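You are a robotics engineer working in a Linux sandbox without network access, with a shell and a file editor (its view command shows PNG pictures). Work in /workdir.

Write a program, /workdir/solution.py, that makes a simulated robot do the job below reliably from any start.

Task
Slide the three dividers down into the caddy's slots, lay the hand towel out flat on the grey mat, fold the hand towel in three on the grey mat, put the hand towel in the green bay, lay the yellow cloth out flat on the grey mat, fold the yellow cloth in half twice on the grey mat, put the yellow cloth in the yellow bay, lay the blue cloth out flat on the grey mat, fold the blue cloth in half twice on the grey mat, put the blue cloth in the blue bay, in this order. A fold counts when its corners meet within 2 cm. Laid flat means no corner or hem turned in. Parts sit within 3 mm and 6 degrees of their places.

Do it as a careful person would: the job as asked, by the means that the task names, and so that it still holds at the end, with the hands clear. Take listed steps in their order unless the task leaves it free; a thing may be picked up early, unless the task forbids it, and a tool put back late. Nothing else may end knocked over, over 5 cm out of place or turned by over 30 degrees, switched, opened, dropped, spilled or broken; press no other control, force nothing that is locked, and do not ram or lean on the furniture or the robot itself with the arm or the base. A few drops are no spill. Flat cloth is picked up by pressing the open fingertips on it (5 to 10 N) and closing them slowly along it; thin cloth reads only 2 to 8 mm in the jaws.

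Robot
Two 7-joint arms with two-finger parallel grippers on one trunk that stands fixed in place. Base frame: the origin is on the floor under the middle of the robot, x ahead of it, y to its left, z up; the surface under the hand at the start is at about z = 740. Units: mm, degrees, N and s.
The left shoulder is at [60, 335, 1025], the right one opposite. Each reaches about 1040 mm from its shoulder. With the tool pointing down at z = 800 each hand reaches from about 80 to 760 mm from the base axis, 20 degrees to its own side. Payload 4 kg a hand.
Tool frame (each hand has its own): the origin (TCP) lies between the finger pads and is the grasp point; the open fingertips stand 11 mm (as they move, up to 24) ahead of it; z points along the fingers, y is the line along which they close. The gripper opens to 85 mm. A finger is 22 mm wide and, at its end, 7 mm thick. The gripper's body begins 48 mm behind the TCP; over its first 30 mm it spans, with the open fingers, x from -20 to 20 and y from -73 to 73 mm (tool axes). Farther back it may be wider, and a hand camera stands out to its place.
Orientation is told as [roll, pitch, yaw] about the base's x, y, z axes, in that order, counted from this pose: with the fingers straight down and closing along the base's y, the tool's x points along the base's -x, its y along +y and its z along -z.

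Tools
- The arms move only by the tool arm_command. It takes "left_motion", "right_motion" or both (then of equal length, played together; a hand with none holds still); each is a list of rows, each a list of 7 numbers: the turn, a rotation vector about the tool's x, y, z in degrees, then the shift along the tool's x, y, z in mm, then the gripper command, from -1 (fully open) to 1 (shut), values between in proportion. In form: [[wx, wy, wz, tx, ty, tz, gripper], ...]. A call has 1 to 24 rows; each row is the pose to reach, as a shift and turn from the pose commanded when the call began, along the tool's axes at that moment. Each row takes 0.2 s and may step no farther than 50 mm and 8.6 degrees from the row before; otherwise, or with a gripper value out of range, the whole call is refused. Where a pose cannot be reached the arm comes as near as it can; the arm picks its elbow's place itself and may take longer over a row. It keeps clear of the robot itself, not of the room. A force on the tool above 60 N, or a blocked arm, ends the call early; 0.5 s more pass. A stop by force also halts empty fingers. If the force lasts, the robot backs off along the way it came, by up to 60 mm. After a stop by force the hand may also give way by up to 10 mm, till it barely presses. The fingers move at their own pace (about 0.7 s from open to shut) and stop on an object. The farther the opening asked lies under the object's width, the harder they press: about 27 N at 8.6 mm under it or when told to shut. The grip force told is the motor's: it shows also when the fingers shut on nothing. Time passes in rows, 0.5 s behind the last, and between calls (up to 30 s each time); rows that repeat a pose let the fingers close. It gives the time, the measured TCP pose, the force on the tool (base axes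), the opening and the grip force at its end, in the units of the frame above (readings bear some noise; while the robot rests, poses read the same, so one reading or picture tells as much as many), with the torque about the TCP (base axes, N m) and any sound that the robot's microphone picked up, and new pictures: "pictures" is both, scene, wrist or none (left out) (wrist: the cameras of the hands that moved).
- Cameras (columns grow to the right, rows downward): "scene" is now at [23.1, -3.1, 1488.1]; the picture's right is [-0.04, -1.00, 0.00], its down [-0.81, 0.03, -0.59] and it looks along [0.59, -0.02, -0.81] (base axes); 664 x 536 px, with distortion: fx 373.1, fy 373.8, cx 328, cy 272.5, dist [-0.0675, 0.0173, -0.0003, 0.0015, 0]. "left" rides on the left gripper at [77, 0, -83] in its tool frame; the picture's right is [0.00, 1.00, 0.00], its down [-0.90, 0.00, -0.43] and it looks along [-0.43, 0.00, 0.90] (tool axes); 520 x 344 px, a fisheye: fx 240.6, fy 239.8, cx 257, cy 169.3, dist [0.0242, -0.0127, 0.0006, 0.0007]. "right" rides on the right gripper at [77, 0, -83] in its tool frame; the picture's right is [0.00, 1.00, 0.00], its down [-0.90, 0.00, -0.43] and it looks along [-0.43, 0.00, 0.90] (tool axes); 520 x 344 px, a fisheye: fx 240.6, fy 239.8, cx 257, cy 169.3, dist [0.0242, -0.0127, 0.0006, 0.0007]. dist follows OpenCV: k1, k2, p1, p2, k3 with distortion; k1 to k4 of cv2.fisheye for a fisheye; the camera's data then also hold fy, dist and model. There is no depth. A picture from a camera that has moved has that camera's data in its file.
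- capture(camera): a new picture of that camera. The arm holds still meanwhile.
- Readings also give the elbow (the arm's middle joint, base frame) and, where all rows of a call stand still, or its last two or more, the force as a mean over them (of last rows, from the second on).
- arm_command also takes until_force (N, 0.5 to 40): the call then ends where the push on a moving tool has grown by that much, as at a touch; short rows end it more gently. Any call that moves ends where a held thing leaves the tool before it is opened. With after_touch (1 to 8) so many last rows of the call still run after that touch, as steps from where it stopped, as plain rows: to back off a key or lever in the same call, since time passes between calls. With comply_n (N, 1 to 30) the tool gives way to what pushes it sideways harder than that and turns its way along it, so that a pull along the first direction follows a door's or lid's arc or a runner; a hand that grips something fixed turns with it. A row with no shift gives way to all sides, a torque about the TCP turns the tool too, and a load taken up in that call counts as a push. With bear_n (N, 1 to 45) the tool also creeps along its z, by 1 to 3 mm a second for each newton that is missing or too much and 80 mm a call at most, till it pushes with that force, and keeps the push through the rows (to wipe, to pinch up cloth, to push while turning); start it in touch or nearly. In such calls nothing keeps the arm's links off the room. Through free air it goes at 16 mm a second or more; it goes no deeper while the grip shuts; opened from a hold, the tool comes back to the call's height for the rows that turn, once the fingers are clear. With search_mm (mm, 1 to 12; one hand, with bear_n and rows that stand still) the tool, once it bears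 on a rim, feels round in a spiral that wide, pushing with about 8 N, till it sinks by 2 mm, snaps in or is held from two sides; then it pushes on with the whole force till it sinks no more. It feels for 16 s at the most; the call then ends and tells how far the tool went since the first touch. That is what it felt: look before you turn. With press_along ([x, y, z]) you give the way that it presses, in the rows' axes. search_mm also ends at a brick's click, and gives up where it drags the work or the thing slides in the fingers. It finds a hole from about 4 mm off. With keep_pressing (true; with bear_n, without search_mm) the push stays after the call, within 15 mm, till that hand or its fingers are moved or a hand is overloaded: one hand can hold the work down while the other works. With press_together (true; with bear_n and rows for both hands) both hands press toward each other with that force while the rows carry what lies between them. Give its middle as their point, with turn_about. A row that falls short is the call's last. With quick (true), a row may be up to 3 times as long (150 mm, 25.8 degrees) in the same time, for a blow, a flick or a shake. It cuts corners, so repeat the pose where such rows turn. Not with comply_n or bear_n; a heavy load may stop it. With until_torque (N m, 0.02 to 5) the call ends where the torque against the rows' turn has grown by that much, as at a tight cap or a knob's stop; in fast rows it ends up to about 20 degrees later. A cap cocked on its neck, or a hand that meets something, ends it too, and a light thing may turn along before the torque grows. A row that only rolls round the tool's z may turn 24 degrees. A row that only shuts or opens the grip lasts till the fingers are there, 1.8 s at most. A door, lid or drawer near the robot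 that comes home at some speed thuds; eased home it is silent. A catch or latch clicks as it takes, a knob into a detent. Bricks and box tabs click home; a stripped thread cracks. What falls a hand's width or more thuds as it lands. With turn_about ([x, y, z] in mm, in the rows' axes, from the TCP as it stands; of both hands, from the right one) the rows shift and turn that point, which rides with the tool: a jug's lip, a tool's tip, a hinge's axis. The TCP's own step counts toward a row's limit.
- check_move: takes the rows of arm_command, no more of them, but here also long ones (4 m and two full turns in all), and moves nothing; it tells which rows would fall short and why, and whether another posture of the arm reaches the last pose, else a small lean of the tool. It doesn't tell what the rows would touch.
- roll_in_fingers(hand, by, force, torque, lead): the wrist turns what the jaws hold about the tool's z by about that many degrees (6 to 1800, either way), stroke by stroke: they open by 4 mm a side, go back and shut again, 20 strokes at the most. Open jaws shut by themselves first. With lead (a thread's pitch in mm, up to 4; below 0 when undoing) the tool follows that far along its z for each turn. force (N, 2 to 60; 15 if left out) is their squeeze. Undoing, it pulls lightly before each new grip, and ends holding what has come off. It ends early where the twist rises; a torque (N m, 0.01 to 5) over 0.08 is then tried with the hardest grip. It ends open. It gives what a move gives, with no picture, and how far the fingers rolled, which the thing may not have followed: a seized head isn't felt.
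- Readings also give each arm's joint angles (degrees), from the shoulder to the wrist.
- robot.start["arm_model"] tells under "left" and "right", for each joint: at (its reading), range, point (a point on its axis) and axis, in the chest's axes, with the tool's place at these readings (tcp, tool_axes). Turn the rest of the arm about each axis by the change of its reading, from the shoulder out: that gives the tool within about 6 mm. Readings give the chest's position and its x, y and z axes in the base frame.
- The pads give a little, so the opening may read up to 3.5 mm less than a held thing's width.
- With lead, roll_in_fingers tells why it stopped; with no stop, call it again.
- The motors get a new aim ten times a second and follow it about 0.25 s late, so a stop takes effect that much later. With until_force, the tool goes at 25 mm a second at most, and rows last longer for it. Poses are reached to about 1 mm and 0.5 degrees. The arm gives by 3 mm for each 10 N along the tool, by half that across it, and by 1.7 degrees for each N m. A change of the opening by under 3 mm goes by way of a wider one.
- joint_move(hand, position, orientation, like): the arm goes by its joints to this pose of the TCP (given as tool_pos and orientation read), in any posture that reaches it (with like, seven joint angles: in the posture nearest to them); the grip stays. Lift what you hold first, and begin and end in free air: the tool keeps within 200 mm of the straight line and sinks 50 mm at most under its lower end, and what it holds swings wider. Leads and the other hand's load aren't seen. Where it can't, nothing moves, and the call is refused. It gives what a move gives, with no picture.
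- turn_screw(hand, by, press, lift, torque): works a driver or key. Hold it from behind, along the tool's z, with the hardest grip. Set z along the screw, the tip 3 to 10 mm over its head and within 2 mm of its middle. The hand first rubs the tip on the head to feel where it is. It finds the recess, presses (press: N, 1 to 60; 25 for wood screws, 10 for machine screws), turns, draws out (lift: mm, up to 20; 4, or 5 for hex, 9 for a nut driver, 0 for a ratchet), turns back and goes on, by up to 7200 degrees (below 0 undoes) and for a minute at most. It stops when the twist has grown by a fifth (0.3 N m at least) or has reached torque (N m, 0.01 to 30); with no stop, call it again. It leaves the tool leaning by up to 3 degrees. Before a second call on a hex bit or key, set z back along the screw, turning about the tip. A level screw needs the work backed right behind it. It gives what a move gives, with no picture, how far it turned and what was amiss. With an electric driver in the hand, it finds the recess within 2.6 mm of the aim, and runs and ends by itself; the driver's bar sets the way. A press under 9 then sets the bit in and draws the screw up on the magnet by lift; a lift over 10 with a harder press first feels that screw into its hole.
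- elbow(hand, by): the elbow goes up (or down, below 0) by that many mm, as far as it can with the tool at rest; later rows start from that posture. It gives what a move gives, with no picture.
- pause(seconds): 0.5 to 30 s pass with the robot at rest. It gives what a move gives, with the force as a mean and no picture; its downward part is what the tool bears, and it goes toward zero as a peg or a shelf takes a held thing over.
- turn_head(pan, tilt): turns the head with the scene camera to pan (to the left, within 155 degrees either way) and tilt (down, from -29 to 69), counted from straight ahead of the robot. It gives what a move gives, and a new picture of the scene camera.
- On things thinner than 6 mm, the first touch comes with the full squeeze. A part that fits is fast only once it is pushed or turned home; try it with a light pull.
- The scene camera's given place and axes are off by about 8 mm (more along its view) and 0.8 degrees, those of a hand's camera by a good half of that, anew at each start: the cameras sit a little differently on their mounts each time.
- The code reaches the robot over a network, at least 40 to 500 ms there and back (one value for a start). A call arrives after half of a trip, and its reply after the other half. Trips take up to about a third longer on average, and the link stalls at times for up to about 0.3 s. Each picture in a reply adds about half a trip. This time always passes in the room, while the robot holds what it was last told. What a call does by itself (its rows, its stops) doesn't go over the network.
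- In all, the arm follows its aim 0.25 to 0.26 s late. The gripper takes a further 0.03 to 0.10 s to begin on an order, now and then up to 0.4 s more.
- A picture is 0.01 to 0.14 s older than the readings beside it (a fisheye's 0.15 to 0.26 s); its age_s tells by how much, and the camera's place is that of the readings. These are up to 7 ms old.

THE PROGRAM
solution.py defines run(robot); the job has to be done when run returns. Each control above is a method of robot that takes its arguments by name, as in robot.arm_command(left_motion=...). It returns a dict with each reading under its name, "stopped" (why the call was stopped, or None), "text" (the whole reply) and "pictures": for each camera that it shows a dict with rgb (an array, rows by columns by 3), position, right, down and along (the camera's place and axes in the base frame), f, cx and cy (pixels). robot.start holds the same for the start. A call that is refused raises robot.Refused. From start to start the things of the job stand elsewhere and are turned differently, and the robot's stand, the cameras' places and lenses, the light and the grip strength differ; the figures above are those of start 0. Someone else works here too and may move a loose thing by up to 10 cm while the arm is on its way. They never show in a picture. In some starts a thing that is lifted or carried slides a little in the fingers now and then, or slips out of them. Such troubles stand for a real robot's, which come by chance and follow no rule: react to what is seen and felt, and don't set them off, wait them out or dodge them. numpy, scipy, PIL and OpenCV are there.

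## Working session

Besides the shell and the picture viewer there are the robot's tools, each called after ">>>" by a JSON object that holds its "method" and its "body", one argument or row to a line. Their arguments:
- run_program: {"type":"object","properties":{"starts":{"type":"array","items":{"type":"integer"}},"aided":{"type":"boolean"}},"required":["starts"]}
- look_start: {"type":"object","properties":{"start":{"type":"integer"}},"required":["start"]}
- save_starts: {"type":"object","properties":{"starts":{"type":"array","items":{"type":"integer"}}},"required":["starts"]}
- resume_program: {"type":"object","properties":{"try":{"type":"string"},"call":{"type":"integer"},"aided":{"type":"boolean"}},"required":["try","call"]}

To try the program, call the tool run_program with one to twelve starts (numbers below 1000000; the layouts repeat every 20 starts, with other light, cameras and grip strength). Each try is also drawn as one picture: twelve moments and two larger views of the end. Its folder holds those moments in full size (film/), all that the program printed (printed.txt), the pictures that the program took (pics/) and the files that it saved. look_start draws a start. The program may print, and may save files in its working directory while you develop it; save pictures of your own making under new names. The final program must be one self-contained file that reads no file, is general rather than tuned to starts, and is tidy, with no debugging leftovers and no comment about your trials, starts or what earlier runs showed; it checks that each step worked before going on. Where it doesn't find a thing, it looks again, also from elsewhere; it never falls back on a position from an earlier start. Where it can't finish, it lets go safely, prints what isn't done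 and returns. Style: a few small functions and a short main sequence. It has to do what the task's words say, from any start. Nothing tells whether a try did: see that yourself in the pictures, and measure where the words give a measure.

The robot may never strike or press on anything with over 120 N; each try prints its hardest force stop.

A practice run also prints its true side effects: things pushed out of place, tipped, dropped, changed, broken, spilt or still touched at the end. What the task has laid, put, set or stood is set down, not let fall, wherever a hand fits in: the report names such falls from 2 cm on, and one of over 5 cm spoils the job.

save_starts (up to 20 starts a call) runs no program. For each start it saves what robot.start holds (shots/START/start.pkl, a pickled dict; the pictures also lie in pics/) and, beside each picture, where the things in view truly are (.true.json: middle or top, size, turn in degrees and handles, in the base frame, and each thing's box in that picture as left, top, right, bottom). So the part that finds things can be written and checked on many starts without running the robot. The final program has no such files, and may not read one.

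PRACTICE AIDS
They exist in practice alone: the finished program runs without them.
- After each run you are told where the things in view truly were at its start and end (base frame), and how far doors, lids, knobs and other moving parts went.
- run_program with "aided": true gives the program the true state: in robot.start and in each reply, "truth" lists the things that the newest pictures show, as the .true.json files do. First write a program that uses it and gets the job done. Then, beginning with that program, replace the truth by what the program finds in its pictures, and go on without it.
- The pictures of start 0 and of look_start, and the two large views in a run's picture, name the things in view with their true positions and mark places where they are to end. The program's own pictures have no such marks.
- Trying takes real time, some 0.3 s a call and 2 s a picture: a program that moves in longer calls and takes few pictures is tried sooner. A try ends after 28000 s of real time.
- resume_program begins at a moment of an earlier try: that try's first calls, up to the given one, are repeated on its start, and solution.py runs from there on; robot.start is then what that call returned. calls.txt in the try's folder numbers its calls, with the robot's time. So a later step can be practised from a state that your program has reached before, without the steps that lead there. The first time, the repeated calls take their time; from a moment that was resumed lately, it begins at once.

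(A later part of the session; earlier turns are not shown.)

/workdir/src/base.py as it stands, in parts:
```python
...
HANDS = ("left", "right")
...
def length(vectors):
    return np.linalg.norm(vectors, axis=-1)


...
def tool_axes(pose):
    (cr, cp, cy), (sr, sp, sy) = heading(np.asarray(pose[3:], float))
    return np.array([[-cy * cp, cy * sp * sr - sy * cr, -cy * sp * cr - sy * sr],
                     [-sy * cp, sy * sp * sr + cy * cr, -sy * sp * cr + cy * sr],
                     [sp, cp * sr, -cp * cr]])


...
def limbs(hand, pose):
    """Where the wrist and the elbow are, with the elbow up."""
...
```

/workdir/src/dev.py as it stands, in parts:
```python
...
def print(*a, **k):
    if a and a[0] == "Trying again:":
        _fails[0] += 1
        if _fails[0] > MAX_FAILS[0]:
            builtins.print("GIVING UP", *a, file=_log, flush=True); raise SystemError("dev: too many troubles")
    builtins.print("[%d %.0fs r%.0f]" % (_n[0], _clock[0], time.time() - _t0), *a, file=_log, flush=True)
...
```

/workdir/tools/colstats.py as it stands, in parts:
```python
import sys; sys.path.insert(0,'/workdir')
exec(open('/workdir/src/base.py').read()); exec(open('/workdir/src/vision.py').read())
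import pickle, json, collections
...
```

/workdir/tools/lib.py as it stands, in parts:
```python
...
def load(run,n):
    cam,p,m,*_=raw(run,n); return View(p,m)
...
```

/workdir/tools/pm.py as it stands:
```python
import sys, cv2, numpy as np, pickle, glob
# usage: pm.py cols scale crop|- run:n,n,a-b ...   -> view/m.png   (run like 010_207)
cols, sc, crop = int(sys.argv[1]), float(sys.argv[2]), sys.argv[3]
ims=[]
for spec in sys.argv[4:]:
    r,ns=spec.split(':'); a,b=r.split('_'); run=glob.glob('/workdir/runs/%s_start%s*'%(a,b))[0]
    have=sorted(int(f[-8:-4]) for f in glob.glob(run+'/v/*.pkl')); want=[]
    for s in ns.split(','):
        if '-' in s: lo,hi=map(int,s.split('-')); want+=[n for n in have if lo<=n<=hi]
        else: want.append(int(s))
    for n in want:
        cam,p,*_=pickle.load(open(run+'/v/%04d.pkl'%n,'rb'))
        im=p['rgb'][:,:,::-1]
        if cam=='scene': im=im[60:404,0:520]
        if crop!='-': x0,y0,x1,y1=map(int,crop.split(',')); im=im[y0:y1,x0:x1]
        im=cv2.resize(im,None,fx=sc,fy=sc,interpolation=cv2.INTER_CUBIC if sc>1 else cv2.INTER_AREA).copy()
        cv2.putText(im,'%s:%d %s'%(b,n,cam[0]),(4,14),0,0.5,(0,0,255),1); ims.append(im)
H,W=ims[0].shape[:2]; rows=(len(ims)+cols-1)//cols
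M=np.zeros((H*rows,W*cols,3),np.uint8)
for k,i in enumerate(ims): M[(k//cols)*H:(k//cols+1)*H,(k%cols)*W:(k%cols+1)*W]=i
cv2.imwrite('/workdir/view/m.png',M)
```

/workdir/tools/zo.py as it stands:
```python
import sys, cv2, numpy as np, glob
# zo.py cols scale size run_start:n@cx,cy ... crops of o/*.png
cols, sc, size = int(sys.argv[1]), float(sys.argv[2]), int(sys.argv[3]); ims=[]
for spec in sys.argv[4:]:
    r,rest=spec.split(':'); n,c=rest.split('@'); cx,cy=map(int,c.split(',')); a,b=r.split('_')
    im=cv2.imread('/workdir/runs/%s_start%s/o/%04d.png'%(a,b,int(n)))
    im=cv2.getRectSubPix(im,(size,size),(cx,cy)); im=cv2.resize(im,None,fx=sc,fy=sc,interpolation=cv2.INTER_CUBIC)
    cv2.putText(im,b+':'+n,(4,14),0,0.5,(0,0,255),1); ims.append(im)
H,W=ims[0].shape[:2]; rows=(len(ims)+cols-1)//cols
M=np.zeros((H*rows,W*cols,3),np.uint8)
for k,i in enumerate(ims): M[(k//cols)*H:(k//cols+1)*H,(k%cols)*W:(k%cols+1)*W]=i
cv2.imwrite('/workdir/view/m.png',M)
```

View /workdir/view/m.png

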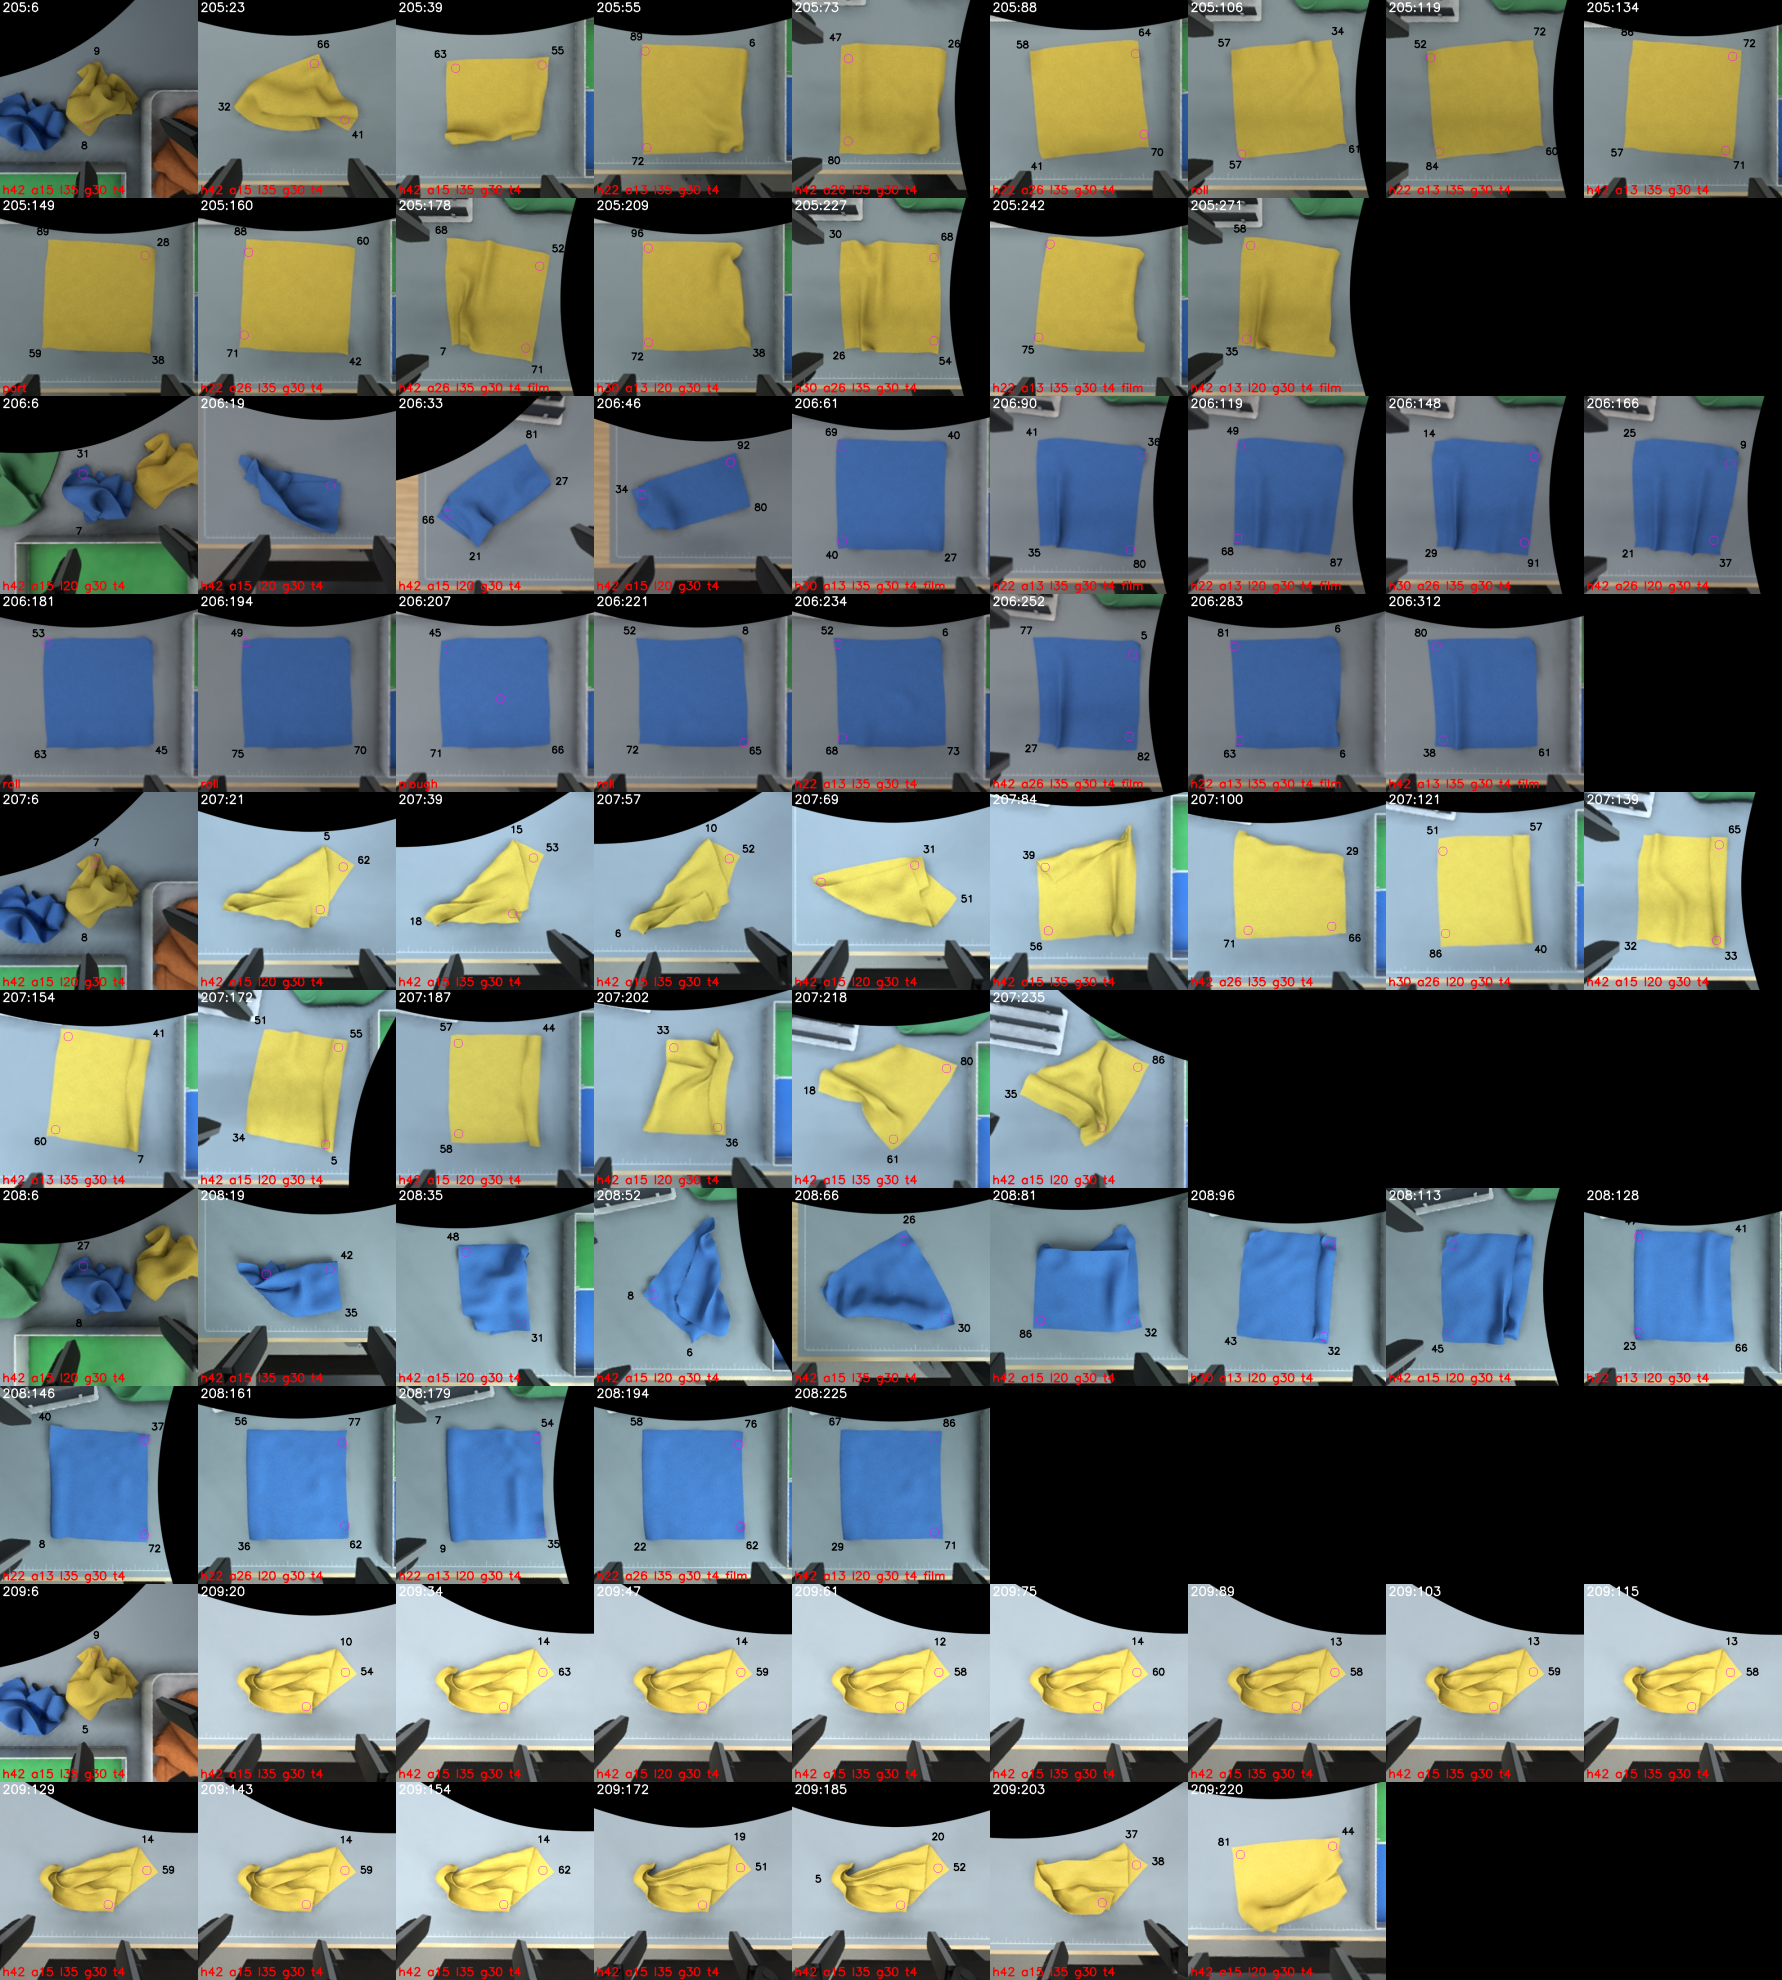

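```bash
cd /workdir && grep FILM runs/015_start206/log.txt | tail -16 | cut -d' ' -f1,4- | tr '\n' ' '; python3 tools/pm.py 12 0.85 170,130,350,290 015_206:254-280 015_206:314-340 015_205:180-206 015_208:227-253 015_205:273-290
```

```text
[259 FILM close 33 [262 FILM close 20 [265 FILM close 10 [268 FILM close 0 [276 FILM open 11 [279 FILM open [290 FILM close 19 [293 FILM close 12 [296 FILM close 6 [299 FILM close 0 [319 FILM close 33 [322 FILM close 20 [325 FILM close 10 [328 FILM close 0 [336 FILM open 11 [339 FILM open 
```

View /workdir/view/m.png

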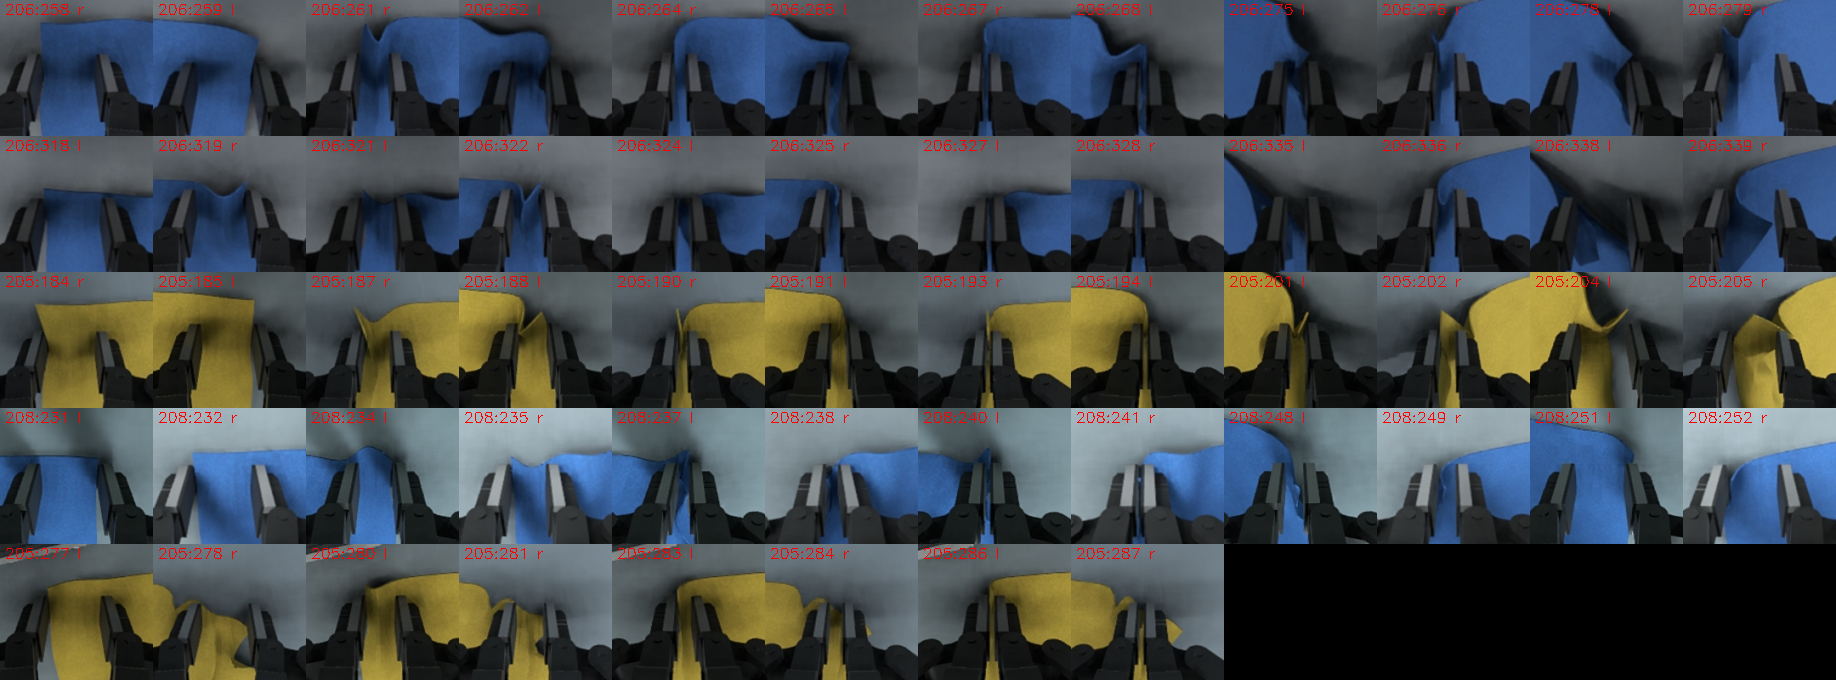

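```bash
cd /workdir && python3 tools/zo.py 6 1.5 200 015_106:100@220,220 015_111:106@220,220 015_119:212@220,220 015_202:83@220,220 015_203:121@220,220 015_203:248@220,220 015_106:115@220,220 015_119:228@220,220 015_202:98@220,220 015_201:202@220,220 015_204:158@220,220 015_111:85@220,220; cp view/m.png view/a.png; python3 - <<'E'
import pickle,glob,cv2,numpy as np
ims=[]
for s,lo,hi,box in ((106,83,100,0),(111,67,85,0),(119,180,200,0),(202,64,83,0),(203,97,113,0),(203,226,242,0)):
    for f in sorted(glob.glob('/workdir/runs/015_start%d/v/*.pkl'%s)):
        n=int(f[-8:-4])
        if lo<n<hi:
            cam,p,*_=pickle.load(open(f,'rb'))
            if cam=='scene': ims.append(cv2.resize(p['rgb'][230:380,140:290,::-1],(300,300),interpolation=cv2.INTER_CUBIC)); break
a=cv2.imread('/workdir/view/a.png'); cv2.imwrite('/workdir/view/m.png',np.vstack([np.hstack(ims),a]))
E
```

```text
(no output)
```

View /workdir/view/m.png

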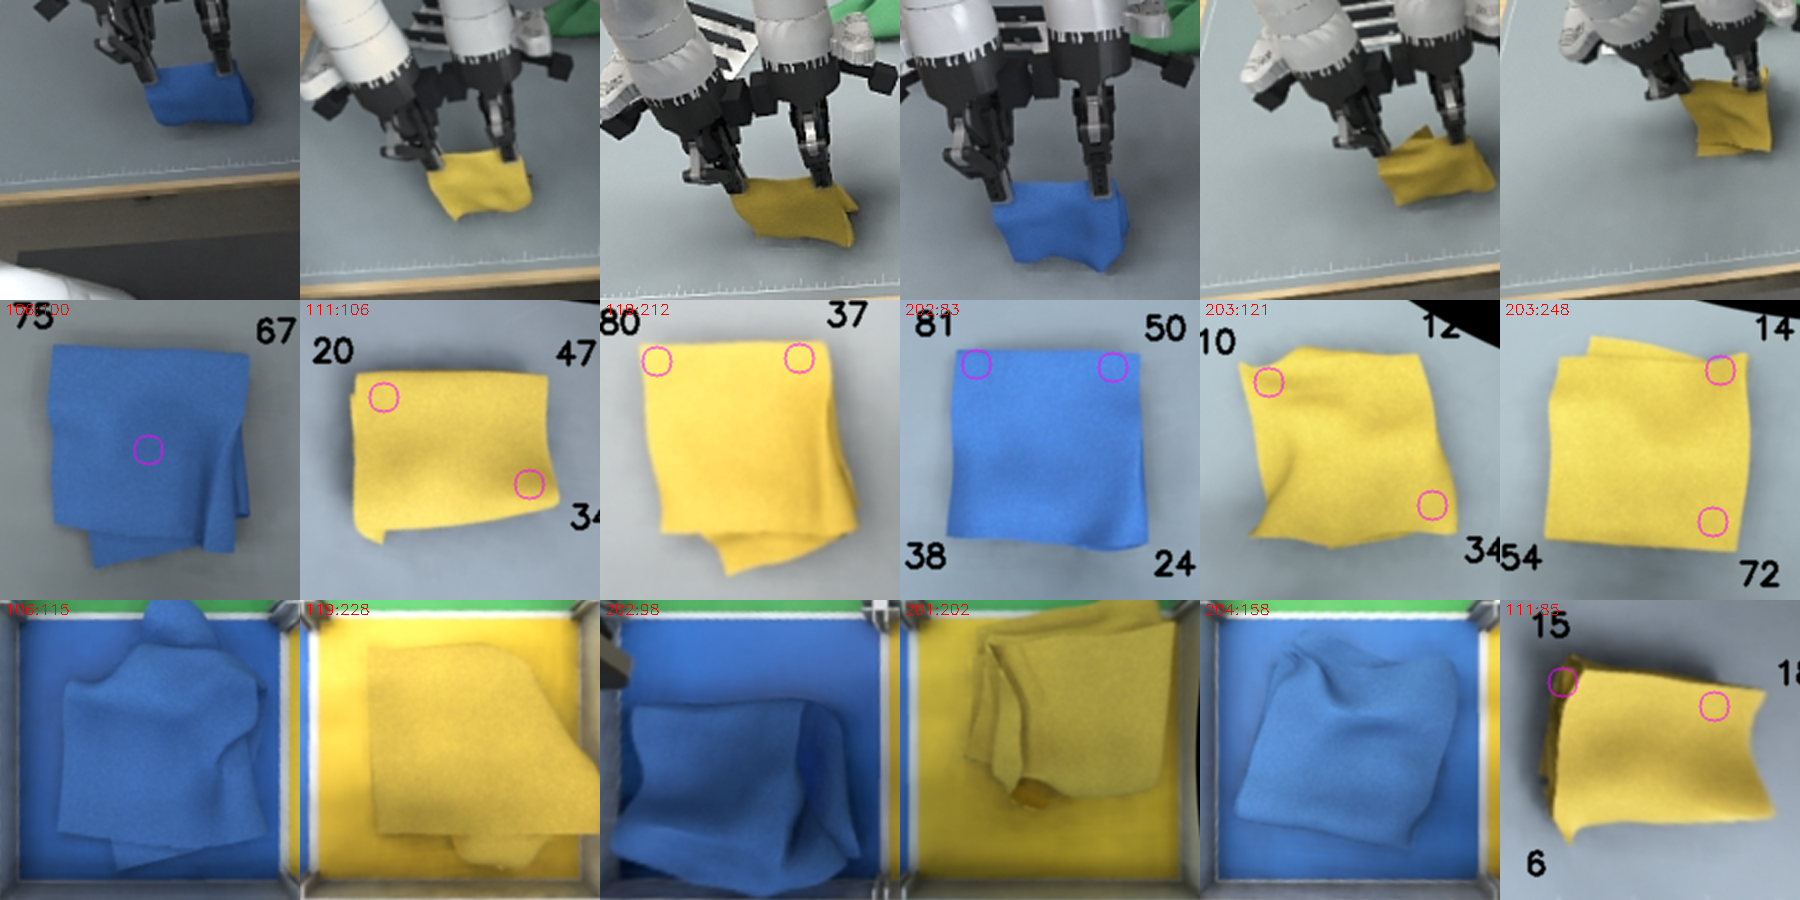

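```bash
cd /workdir && python3 - <<'E'
import re,glob,collections
for d in sorted(glob.glob('runs/01[345]_start*')):
    seen=0
    for l in open(d+'/spy.txt'):
        if 'blocked' in l or 'near the' in l or 'above 60' in l:
            seen+=1
            if seen<=2:
                n=l.split()[0]; why=l[l.rindex(')  ' if ')  ' in l else '])')+2:].strip()
                ps=re.findall(r'\(\[([^\]]*)\], \[([^\]]*)\], \[[^\]]*\], ([\d.]+), [\d.-]+, \[([^\]]*)\]\)',l)
                print(d[5:],n,l.split()[1],why[:110])
                for p in ps: print('     ',[round(float(x)) for x in (p[0]+','+p[1]).split(',')],p[2],[round(float(x)) for x in p[3].split(',')])
E
grep -h TEXT runs/015_start209/log.txt | sed 's/^\[[^]]*\]//' | sed 's/[0-9]\+/N/g' | sort | uniq -c | sort -rn | head -8 | cut -c1-250
```

```text
013_start111 81 arm_command stopped in row 3 (right hand): the arm was blocked (hand on the other arm); the commanded pose is now the meas
      [339, 370, 859, 11, 9, -82] 44.1 [62, 66, -33, 37, 38, 70, 14]
013_start111 88 arm_command stopped in row 5 (right hand): the arm was blocked (hand on the other arm); the commanded pose is now the meas
      [341, 366, 896, 8, 5, -82] 36.1 [66, 71, -32, 15, 35, 88, 23]
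013_start202 193 arm_command stopped in row 6 (right hand): the arm was blocked (hand on the other arm); the commanded pose is now the meas
      [356, 175, 942, 7, -7, -149] 35.7 [54, 52, -20, 47, 17, 93, -37]
013_start203 141 arm_command stopped in row 6 (right hand): the arm was blocked (hand on the other arm); the commanded pose is now the meas
      [360, 161, 916, 0, -1, -52] 35.9 [33, 58, -66, 66, 52, 85, 38]
013_start209 171 arm_command stopped in row 6 (right hand): the arm was blocked (hand on the other arm); the commanded pose is now the meas
      [371, 113, 950, 4, -6, -127] 36.3 [41, 45, -34, 65, 25, 84, -20]
013_start209 207 arm_command stopped in row 6 (right hand): the arm was blocked (hand on the other arm); the commanded pose is now the meas
      [378, 104, 949, 3, -7, -127] 36.3 [39, 45, -35, 65, 25, 84, -18]
014_start201 99 arm_command stopped in row 9 (left hand): the arm was blocked (arm near the other arm); the commanded pose is now the meas
      [336, 140, 850, -5, -1, 118] 7.3 [29, 22, -12, 124, 17, 35, 7]
      [458, 197, 847, -11, -3, -64] 6.0 [48, 82, -95, 11, 90, 110, 55]
014_start201 102 arm_command stopped in row 4 (right hand): the arm was blocked (hand on the other arm); the commanded pose is now the meas
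      [465, 188, 862, -3, 4, -63] 84.9 [32, 77, -87, 44, 75, 97, 40]
014_start204 73 arm_command stopped in row 7 (left hand): the arm was blocked (arm near the other arm); the commanded pose is now the meas
      [348, 159, 848, -4, -1, 110] 5.4 [19, 22, -19, 125, 21, 34, 16]
      [491, 196, 848, -8, -1, -70] 5.7 [48, 75, -15, 12, 12, 100, 58]
014_start204 78 arm_command stopped in row 5 (right hand): the arm was blocked (hand on the other arm); the commanded pose is now the meas
      [454, -6, 949, 9, -5, -45] 85.3 [31, 27, -16, 92, 16, 54, 82]
014_start207 46 arm_command stopped in row 2 (left hand): the arm was blocked (forearm on the other arm); the commanded pose is now the me
      [532, 86, 779, -4, 0, -177] 50.3 [-134, -53, -145, 85, -30, 54, -6]
      [318, 75, 784, 4, 0, 2] 49.8 [41, 44, -23, 101, 22, 37, 107]
014_start207 165 arm_command stopped in row 1 (left hand): the arm was blocked (arm near the other arm); the commanded pose is now the meas
      [349, 145, 848, -4, -1, 108] 6.4 [31, 22, -6, 124, 12, 33, 25]
      [486, 189, 846, -10, -3, -69] 7.1 [49, 79, -14, 3, 12, 108, 60]
015_start106 236 arm_command stopped in row 1 (left hand): the arm was blocked (hand on the other arm); the commanded pose is now the measu
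      [412, 272, 884, -30, -6, -85] 85.2 [-35, 70, -84, 90, 42, 96, -146]
      [431, 184, 874, 30, -10, 99] 85.2 [43, 77, 3, 9, -29, 113, -127]
015_start111 84 joint_move stopped (left hand): the arm was blocked (hand on the other arm); the commanded pose is now the measured one
      [409, 274, 916, -15, -5, -90] 85.0 [-38, 48, -73, 100, 34, 78, -134]
015_start111 94 arm_command stopped in row 12 (right hand): the arm was blocked (upper arm on something outside); the commanded pose is no
      [323, -173, 877, -18, -17, -107] 4.9 [23, 64, -66, 69, 32, 72, -148]
      [315, -277, 879, -10, 15, -90] 5.4 [-58, 47, -83, 125, 35, 56, 46]
015_start201 135 arm_command stopped in row 2 (left hand): the arm was blocked (arm near the other arm); the commanded pose is now the meas
      [530, 82, 866, -35, 0, -180] 85.0 [41, 57, -2, 59, 27, 90, -49]
      [355, 24, 892, -28, 0, -150] 85.4 [-5, 46, -60, 104, 17, 43, -26]
015_start202 235 arm_command stopped in row 1 (left hand): the arm was blocked (hand on the other arm); the commanded pose is now the measu
      [431, 267, 881, -29, -5, -87] 85.1 [-32, 80, -96, 86, 51, 107, -153]
      [441, 175, 869, 30, -9, 96] 85.1 [42, 78, 3, 9, -29, 113, -128]
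015_start203 49 arm_command stopped in row 2 (left hand): the arm was blocked (arm near the other arm); the commanded pose is now the meas
      [529, 17, 871, -34, 0, -180] 85.2 [40, 64, -19, 43, 38, 102, -55]
      [347, -44, 901, -26, 0, -138] 85.1 [-13, 44, -63, 105, 16, 52, -10]
015_start203 113 arm_command stopped in row 1 (left hand): the arm was blocked (hand on the other arm); the commanded pose is now the measu
      [495, 181, 866, -19, -3, -90] 84.9 [-18, 77, -92, 78, 59, 102, -152]
      [493, 82, 862, 21, -2, 89] 85.2 [40, 61, 11, 43, -23, 93, -121]
015_start204 90 arm_command stopped in row 2 (left hand): the arm was blocked (arm near the other arm); the commanded pose is now the meas
      [530, 66, 866, -35, 0, 180] 85.1 [41, 58, -4, 56, 27, 92, -49]
      [351, 15, 892, -28, 0, -150] 85.6 [-6, 45, -60, 105, 16, 42, -23]
015_start209 22 arm_command stopped in row 11 (right hand): the arm was blocked (hand on the other arm); the commanded pose is now the mea
      [409, 233, 809, -2, -4, 125] 50.4 [-19, 46, -58, 117, 55, 54, -16]
      [324, 164, 871, 0, -10, -55] 50.2 [58, 48, -18, 70, 24, 72, 45]
015_start209 63 arm_command stopped in row 11 (right hand): the arm was blocked (hand on the other arm); the commanded pose is now the mea
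      [408, 234, 812, -1, 1, 126] 49.5 [-27, 49, -66, 121, 62, 54, -22]
      [322, 165, 875, 1, -14, -60] 50.0 [61, 49, -14, 66, 22, 76, 40]
    143  TEXT ['hardest press of base, trunk or arm so far: N N']
     21  TEXT ['the right forearm leant on something, up to N N', 'hardest press of base, trunk or arm so far: N N']
```

```bash
cd /workdir && python3 - <<'E'
import pickle,glob,cv2,numpy as np
ims=[]
for s,lo,hi in ((202,64,83),(111,67,85)):
    for f in sorted(glob.glob('/workdir/runs/015_start%d/v/*.pkl'%s)):
        n=int(f[-8:-4])
        if lo<n<hi:
            cam,p,_,last,_=pickle.load(open(f,'rb'))
            if cam=='scene':
                ims.append(cv2.resize(p['rgb'][0:400,0:440,::-1],None,fx=2,fy=2,interpolation=cv2.INTER_CUBIC)); print({k:v for k,v in last.items() if 'pos' in k or 'orient' in k or 'elbow' in k}); break
cv2.imwrite('/workdir/view/m.png',np.hstack(ims))
st=pickle.load(open(glob.glob('shots/*/start.pkl')[0],'rb'))
for h in ('left','right'): print(h,st['arm_model'][h])
E
```

```text
{'left_tool_pos': [387.2, 257.2, 866.6], 'left_orientation': [-25.6, -3.6, -89.3], 'left_elbow': [295.8, 234.2, 1362.3], 'right_tool_pos': [394.0, 159.0, 862.1], 'right_orientation': [35.3, -7.5, 98.2], 'right_elbow': [349.5, -56.9, 1164.6], 'chest position': [-0.0, 0.2, 1024.7]}
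{'left_tool_pos': [364.9, 277.6, 864.3], 'left_orientation': [-16.1, -5.7, -89.1], 'left_elbow': [286.3, 515.6, 1329.2], 'right_tool_pos': [373.0, 181.1, 860.5], 'right_orientation': [23.2, -5.0, 100.1], 'right_elbow': [293.1, -45.5, 1232.9], 'chest position': [-0.1, 0.1, 1024.7]}
left {'at': [-24.05, 22.93, 19.51, 76.41, -7.67, 81.8, -136.75], 'range': [[-175.0, 175.0], [-126.0, 126.0], [-175.0, 175.0], [2.0, 145.0], [-175.0, 175.0], [-117.0, 117.0], [-175.0, 175.0]], 'point': [[60.0, 330.0, -128.4], [57.8, 334.9, 0.0], [130.1, 374.1, 193.8], [209.1, 402.8, 386.7], [363.9, 539.4, 356.6], [440.5, 611.0, 341.7], [441.1, 610.9, 174.2]], 'axis': [[0.0, 0.0, -1.0], [-0.4075, 0.9132, 0.0], [0.3557, 0.1587, 0.921], [-0.6649, 0.7355, 0.1301], [0.722, 0.6775, -0.1405], [-0.6845, 0.729, -0.0022], [0.0031, -0.0001, -1.0]], 'slides': [False, False, False, False, False, False, False], 'tcp': [441.5, 610.8, 32.2], 'tool_axes': [[-1.0, 0.0009, -0.0031], [0.0009, 1.0, -0.0001], [0.0031, -0.0001, -1.0]]}
right {'at': [-40.8, 37.11, -83.16, 89.58, 36.92, 86.17, 136.5], 'range': [[-175.0, 175.0], [-126.0, 126.0], [-175.0, 175.0], [2.0, 145.0], [-175.0, 175.0], [-117.0, 117.0], [-175.0, 175.0]], 'point': [[60.0, -330.0, -128.4], [56.5, -334.1, 0.0], [148.4, -421.8, 167.8], [241.2, -500.9, 339.4], [388.7, -353.9, 329.4], [465.3, -281.0, 322.5], [465.3, -280.9, 155.0]], 'axis': [[0.0, 0.0, 1.0], [0.6534, 0.757, 0.0], [-0.4567, 0.3942, -0.7975], [-0.5216, 0.6075, 0.599], [-0.724, -0.6867, 0.066], [-0.6882, 0.7255, -0.0004], [-0.0009, -0.0003, 1.0]], 'slides': [False, False, False, False, False, False, False], 'tcp': [465.5, -280.8, 13.0], 'tool_axes': [[-1.0, 0.0003, -0.0009], [0.0003, 1.0, 0.0003], [0.0009, 0.0003, -1.0]]}
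```

View /workdir/view/m.png

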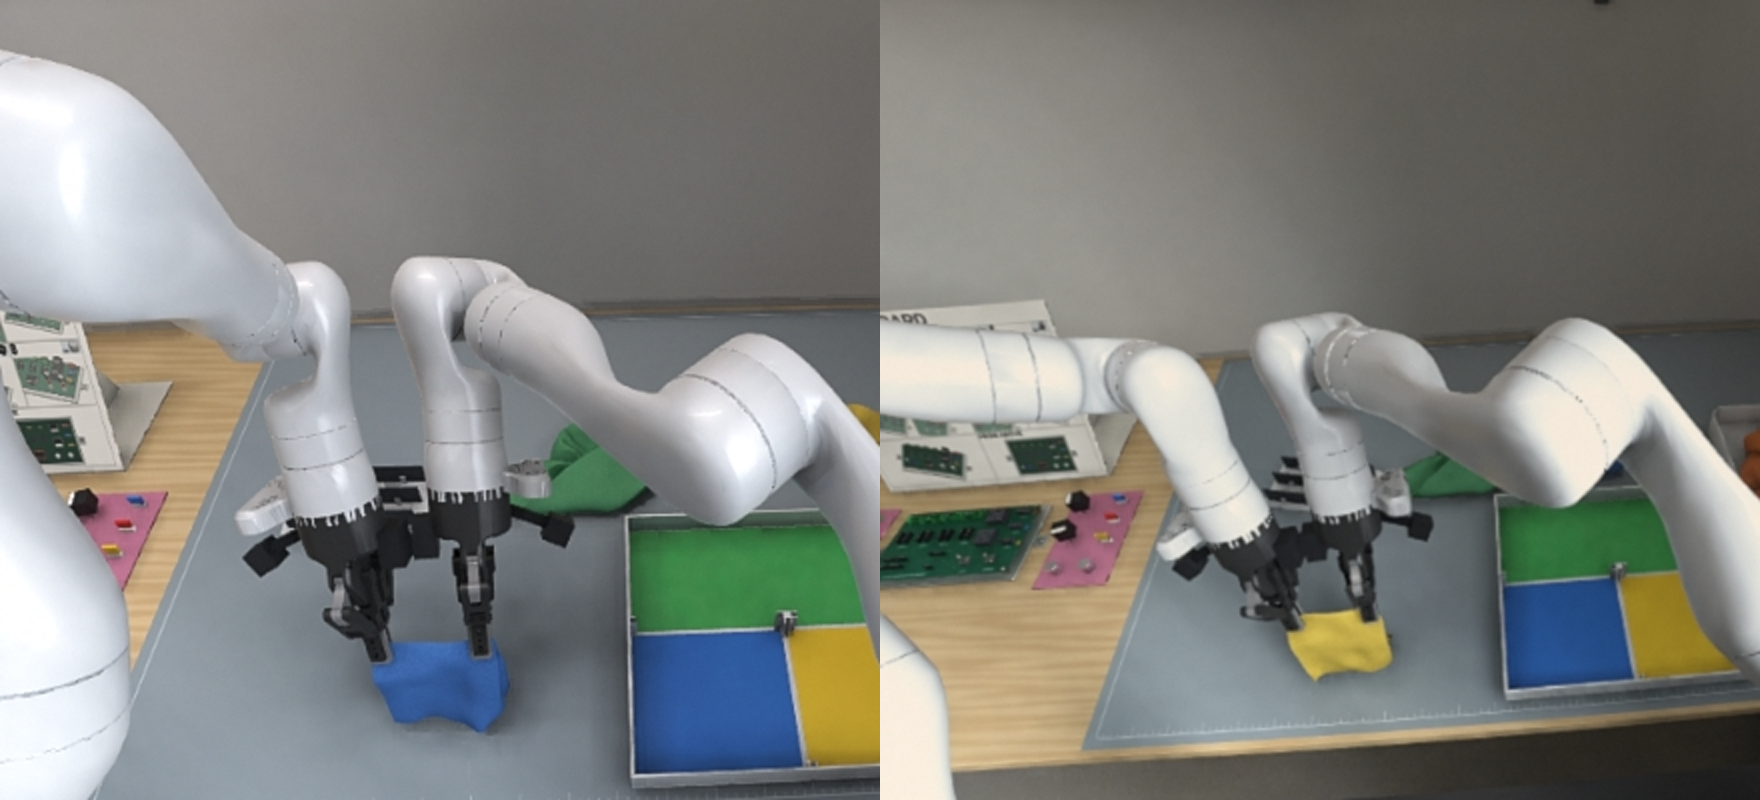

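```bash
cd /workdir && cat > /tmp/ik.py <<'E'
import re,glob,pickle,numpy as np
exec(open('/workdir/src/base.py').read())
np.set_printoptions(suppress=True,precision=1,linewidth=200)
st=pickle.load(open(glob.glob('/workdir/shots/*/start.pkl')[0],'rb'))
def fk(m,q):
    R,t=np.eye(3),np.array([0,0,1025.]); P=[];A=[]
    for p,a,d in zip(np.array(m['point']),np.array(m['axis']),np.subtract(q,m['at'])):
        P.append(R@p+t);A.append(R@a)
        r=Rotation.from_rotvec(a*d,degrees=True).as_matrix(); t=t+R@(p-r@p); R=R@r
    return np.array(P),np.array(A),R@m['tcp']+t,R@np.array(m['tool_axes']).T
def follow(m,q,poses,W):
    q=np.array(q,float)
    for pose in poses:
        for _ in range(2):
            P,A,tcp,R=fk(m,q)
            J=np.vstack([np.cross(A,tcp-P).T/300,A.T])*W
            e=np.concatenate([(pose[:3]-tcp)/300,Rotation.from_matrix(tool_axes(pose)@R.T).as_rotvec()])
            q=q+np.degrees(W*(J.T@np.linalg.solve(J@J.T+1e-3*np.eye(6),e)))
    return q
data=[]
for d in sorted(glob.glob('/workdir/runs/015_start*'))[:8]:
    prev={}
    for l in open(d+'/spy.txt'):
        hands=[h for h in HANDS if h+'_motion' in l or "'hand': '%s'"%h in l]
        ps=re.findall(r'\(\[([^\]]*)\], \[([^\]]*)\], \[[^\]]*\], ([\d.]+), [\d.-]+, \[([^\]]*)\]\)',l)
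        for h,p in zip(hands,ps):
            pose=np.array(eval(p[0]+','+p[1])); q=np.array(eval(p[3]))
            if h in prev and 'arm_command' in l and float(p[2])>25 and prev[h][2]>25 and length(pose[:3]-prev[h][0][:3])>150 and l.strip().endswith('None'): data.append((h,prev[h][0],prev[h][1],pose,q))
            prev[h]=(pose,q,float(p[2]))
print(len(data))
h,a,q0,b,q1=data[0]; m=st['arm_model'][h]; P,A,tcp,R=fk(m,q0); print(tcp,a,R,tool_axes(a))
for W in (np.ones(7),):
  rows=[]
  for h,a,q0,b,q1 in data[::3]:
    m=st['arm_model'][h]; best=None
    for k in (-360,0,360):
        bb=b.copy(); bb[5]+=k
        if abs(bb[5]-a[5])>340: continue
        q=follow(m,q0,np.linspace(a,bb,20)[1:],W)
        if best is None or abs(q[6]-q1[6])<abs(best[6]-q1[6]): best=q
    e=lambda q: fk(m,q)[0][3]
    rows.append((length(e(best)-e(q1)),length(limbs(h,b)[1]-e(q1)),q0[2],best[2],q1[2]))
  rows=np.array(rows); print(np.percentile(rows[:,:2],(50,75,90,100),axis=0)); print(rows[np.argsort(-rows[:,0])[:10]])
E
python3 /tmp/ik.py
```

```text
372
[ 379.3 -400.3 1019.7] [ 379.9 -400.3 1019.6    0.1   -0.1 -110.2] [[ 0.3  0.9 -0. ]
 [ 0.9 -0.3 -0. ]
 [-0.   0.  -1. ]] [[ 0.3  0.9  0. ]
 [ 0.9 -0.3 -0. ]
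 [-0.   0.  -1. ]]
[[  1.8  41.7]
 [  5.2  81.9]
 [ 12.1 110.7]
 [458.9 326.3]]
[[ 458.9    4.     5.4   24.3    0.4]
 [ 282.5  326.3  -38.1  -42.3 -106.5]
 [  46.5   96.4   -4.6  -64.1  -78.8]
 [  44.4   21.   -44.8  -20.    -5.6]
 [  43.8   12.7  -38.1  -19.    -3.3]
 [  36.9  114.8   17.4  -31.6  -43.9]
 [  35.8   88.5   -3.8  -62.   -74.9]
 [  34.6    6.    38.8   57.5   13.1]
 [  31.6   40.5  -26.2  -53.4  -35.4]
 [  27.6   25.7  -27.5  -40.2  -21.2]]
```

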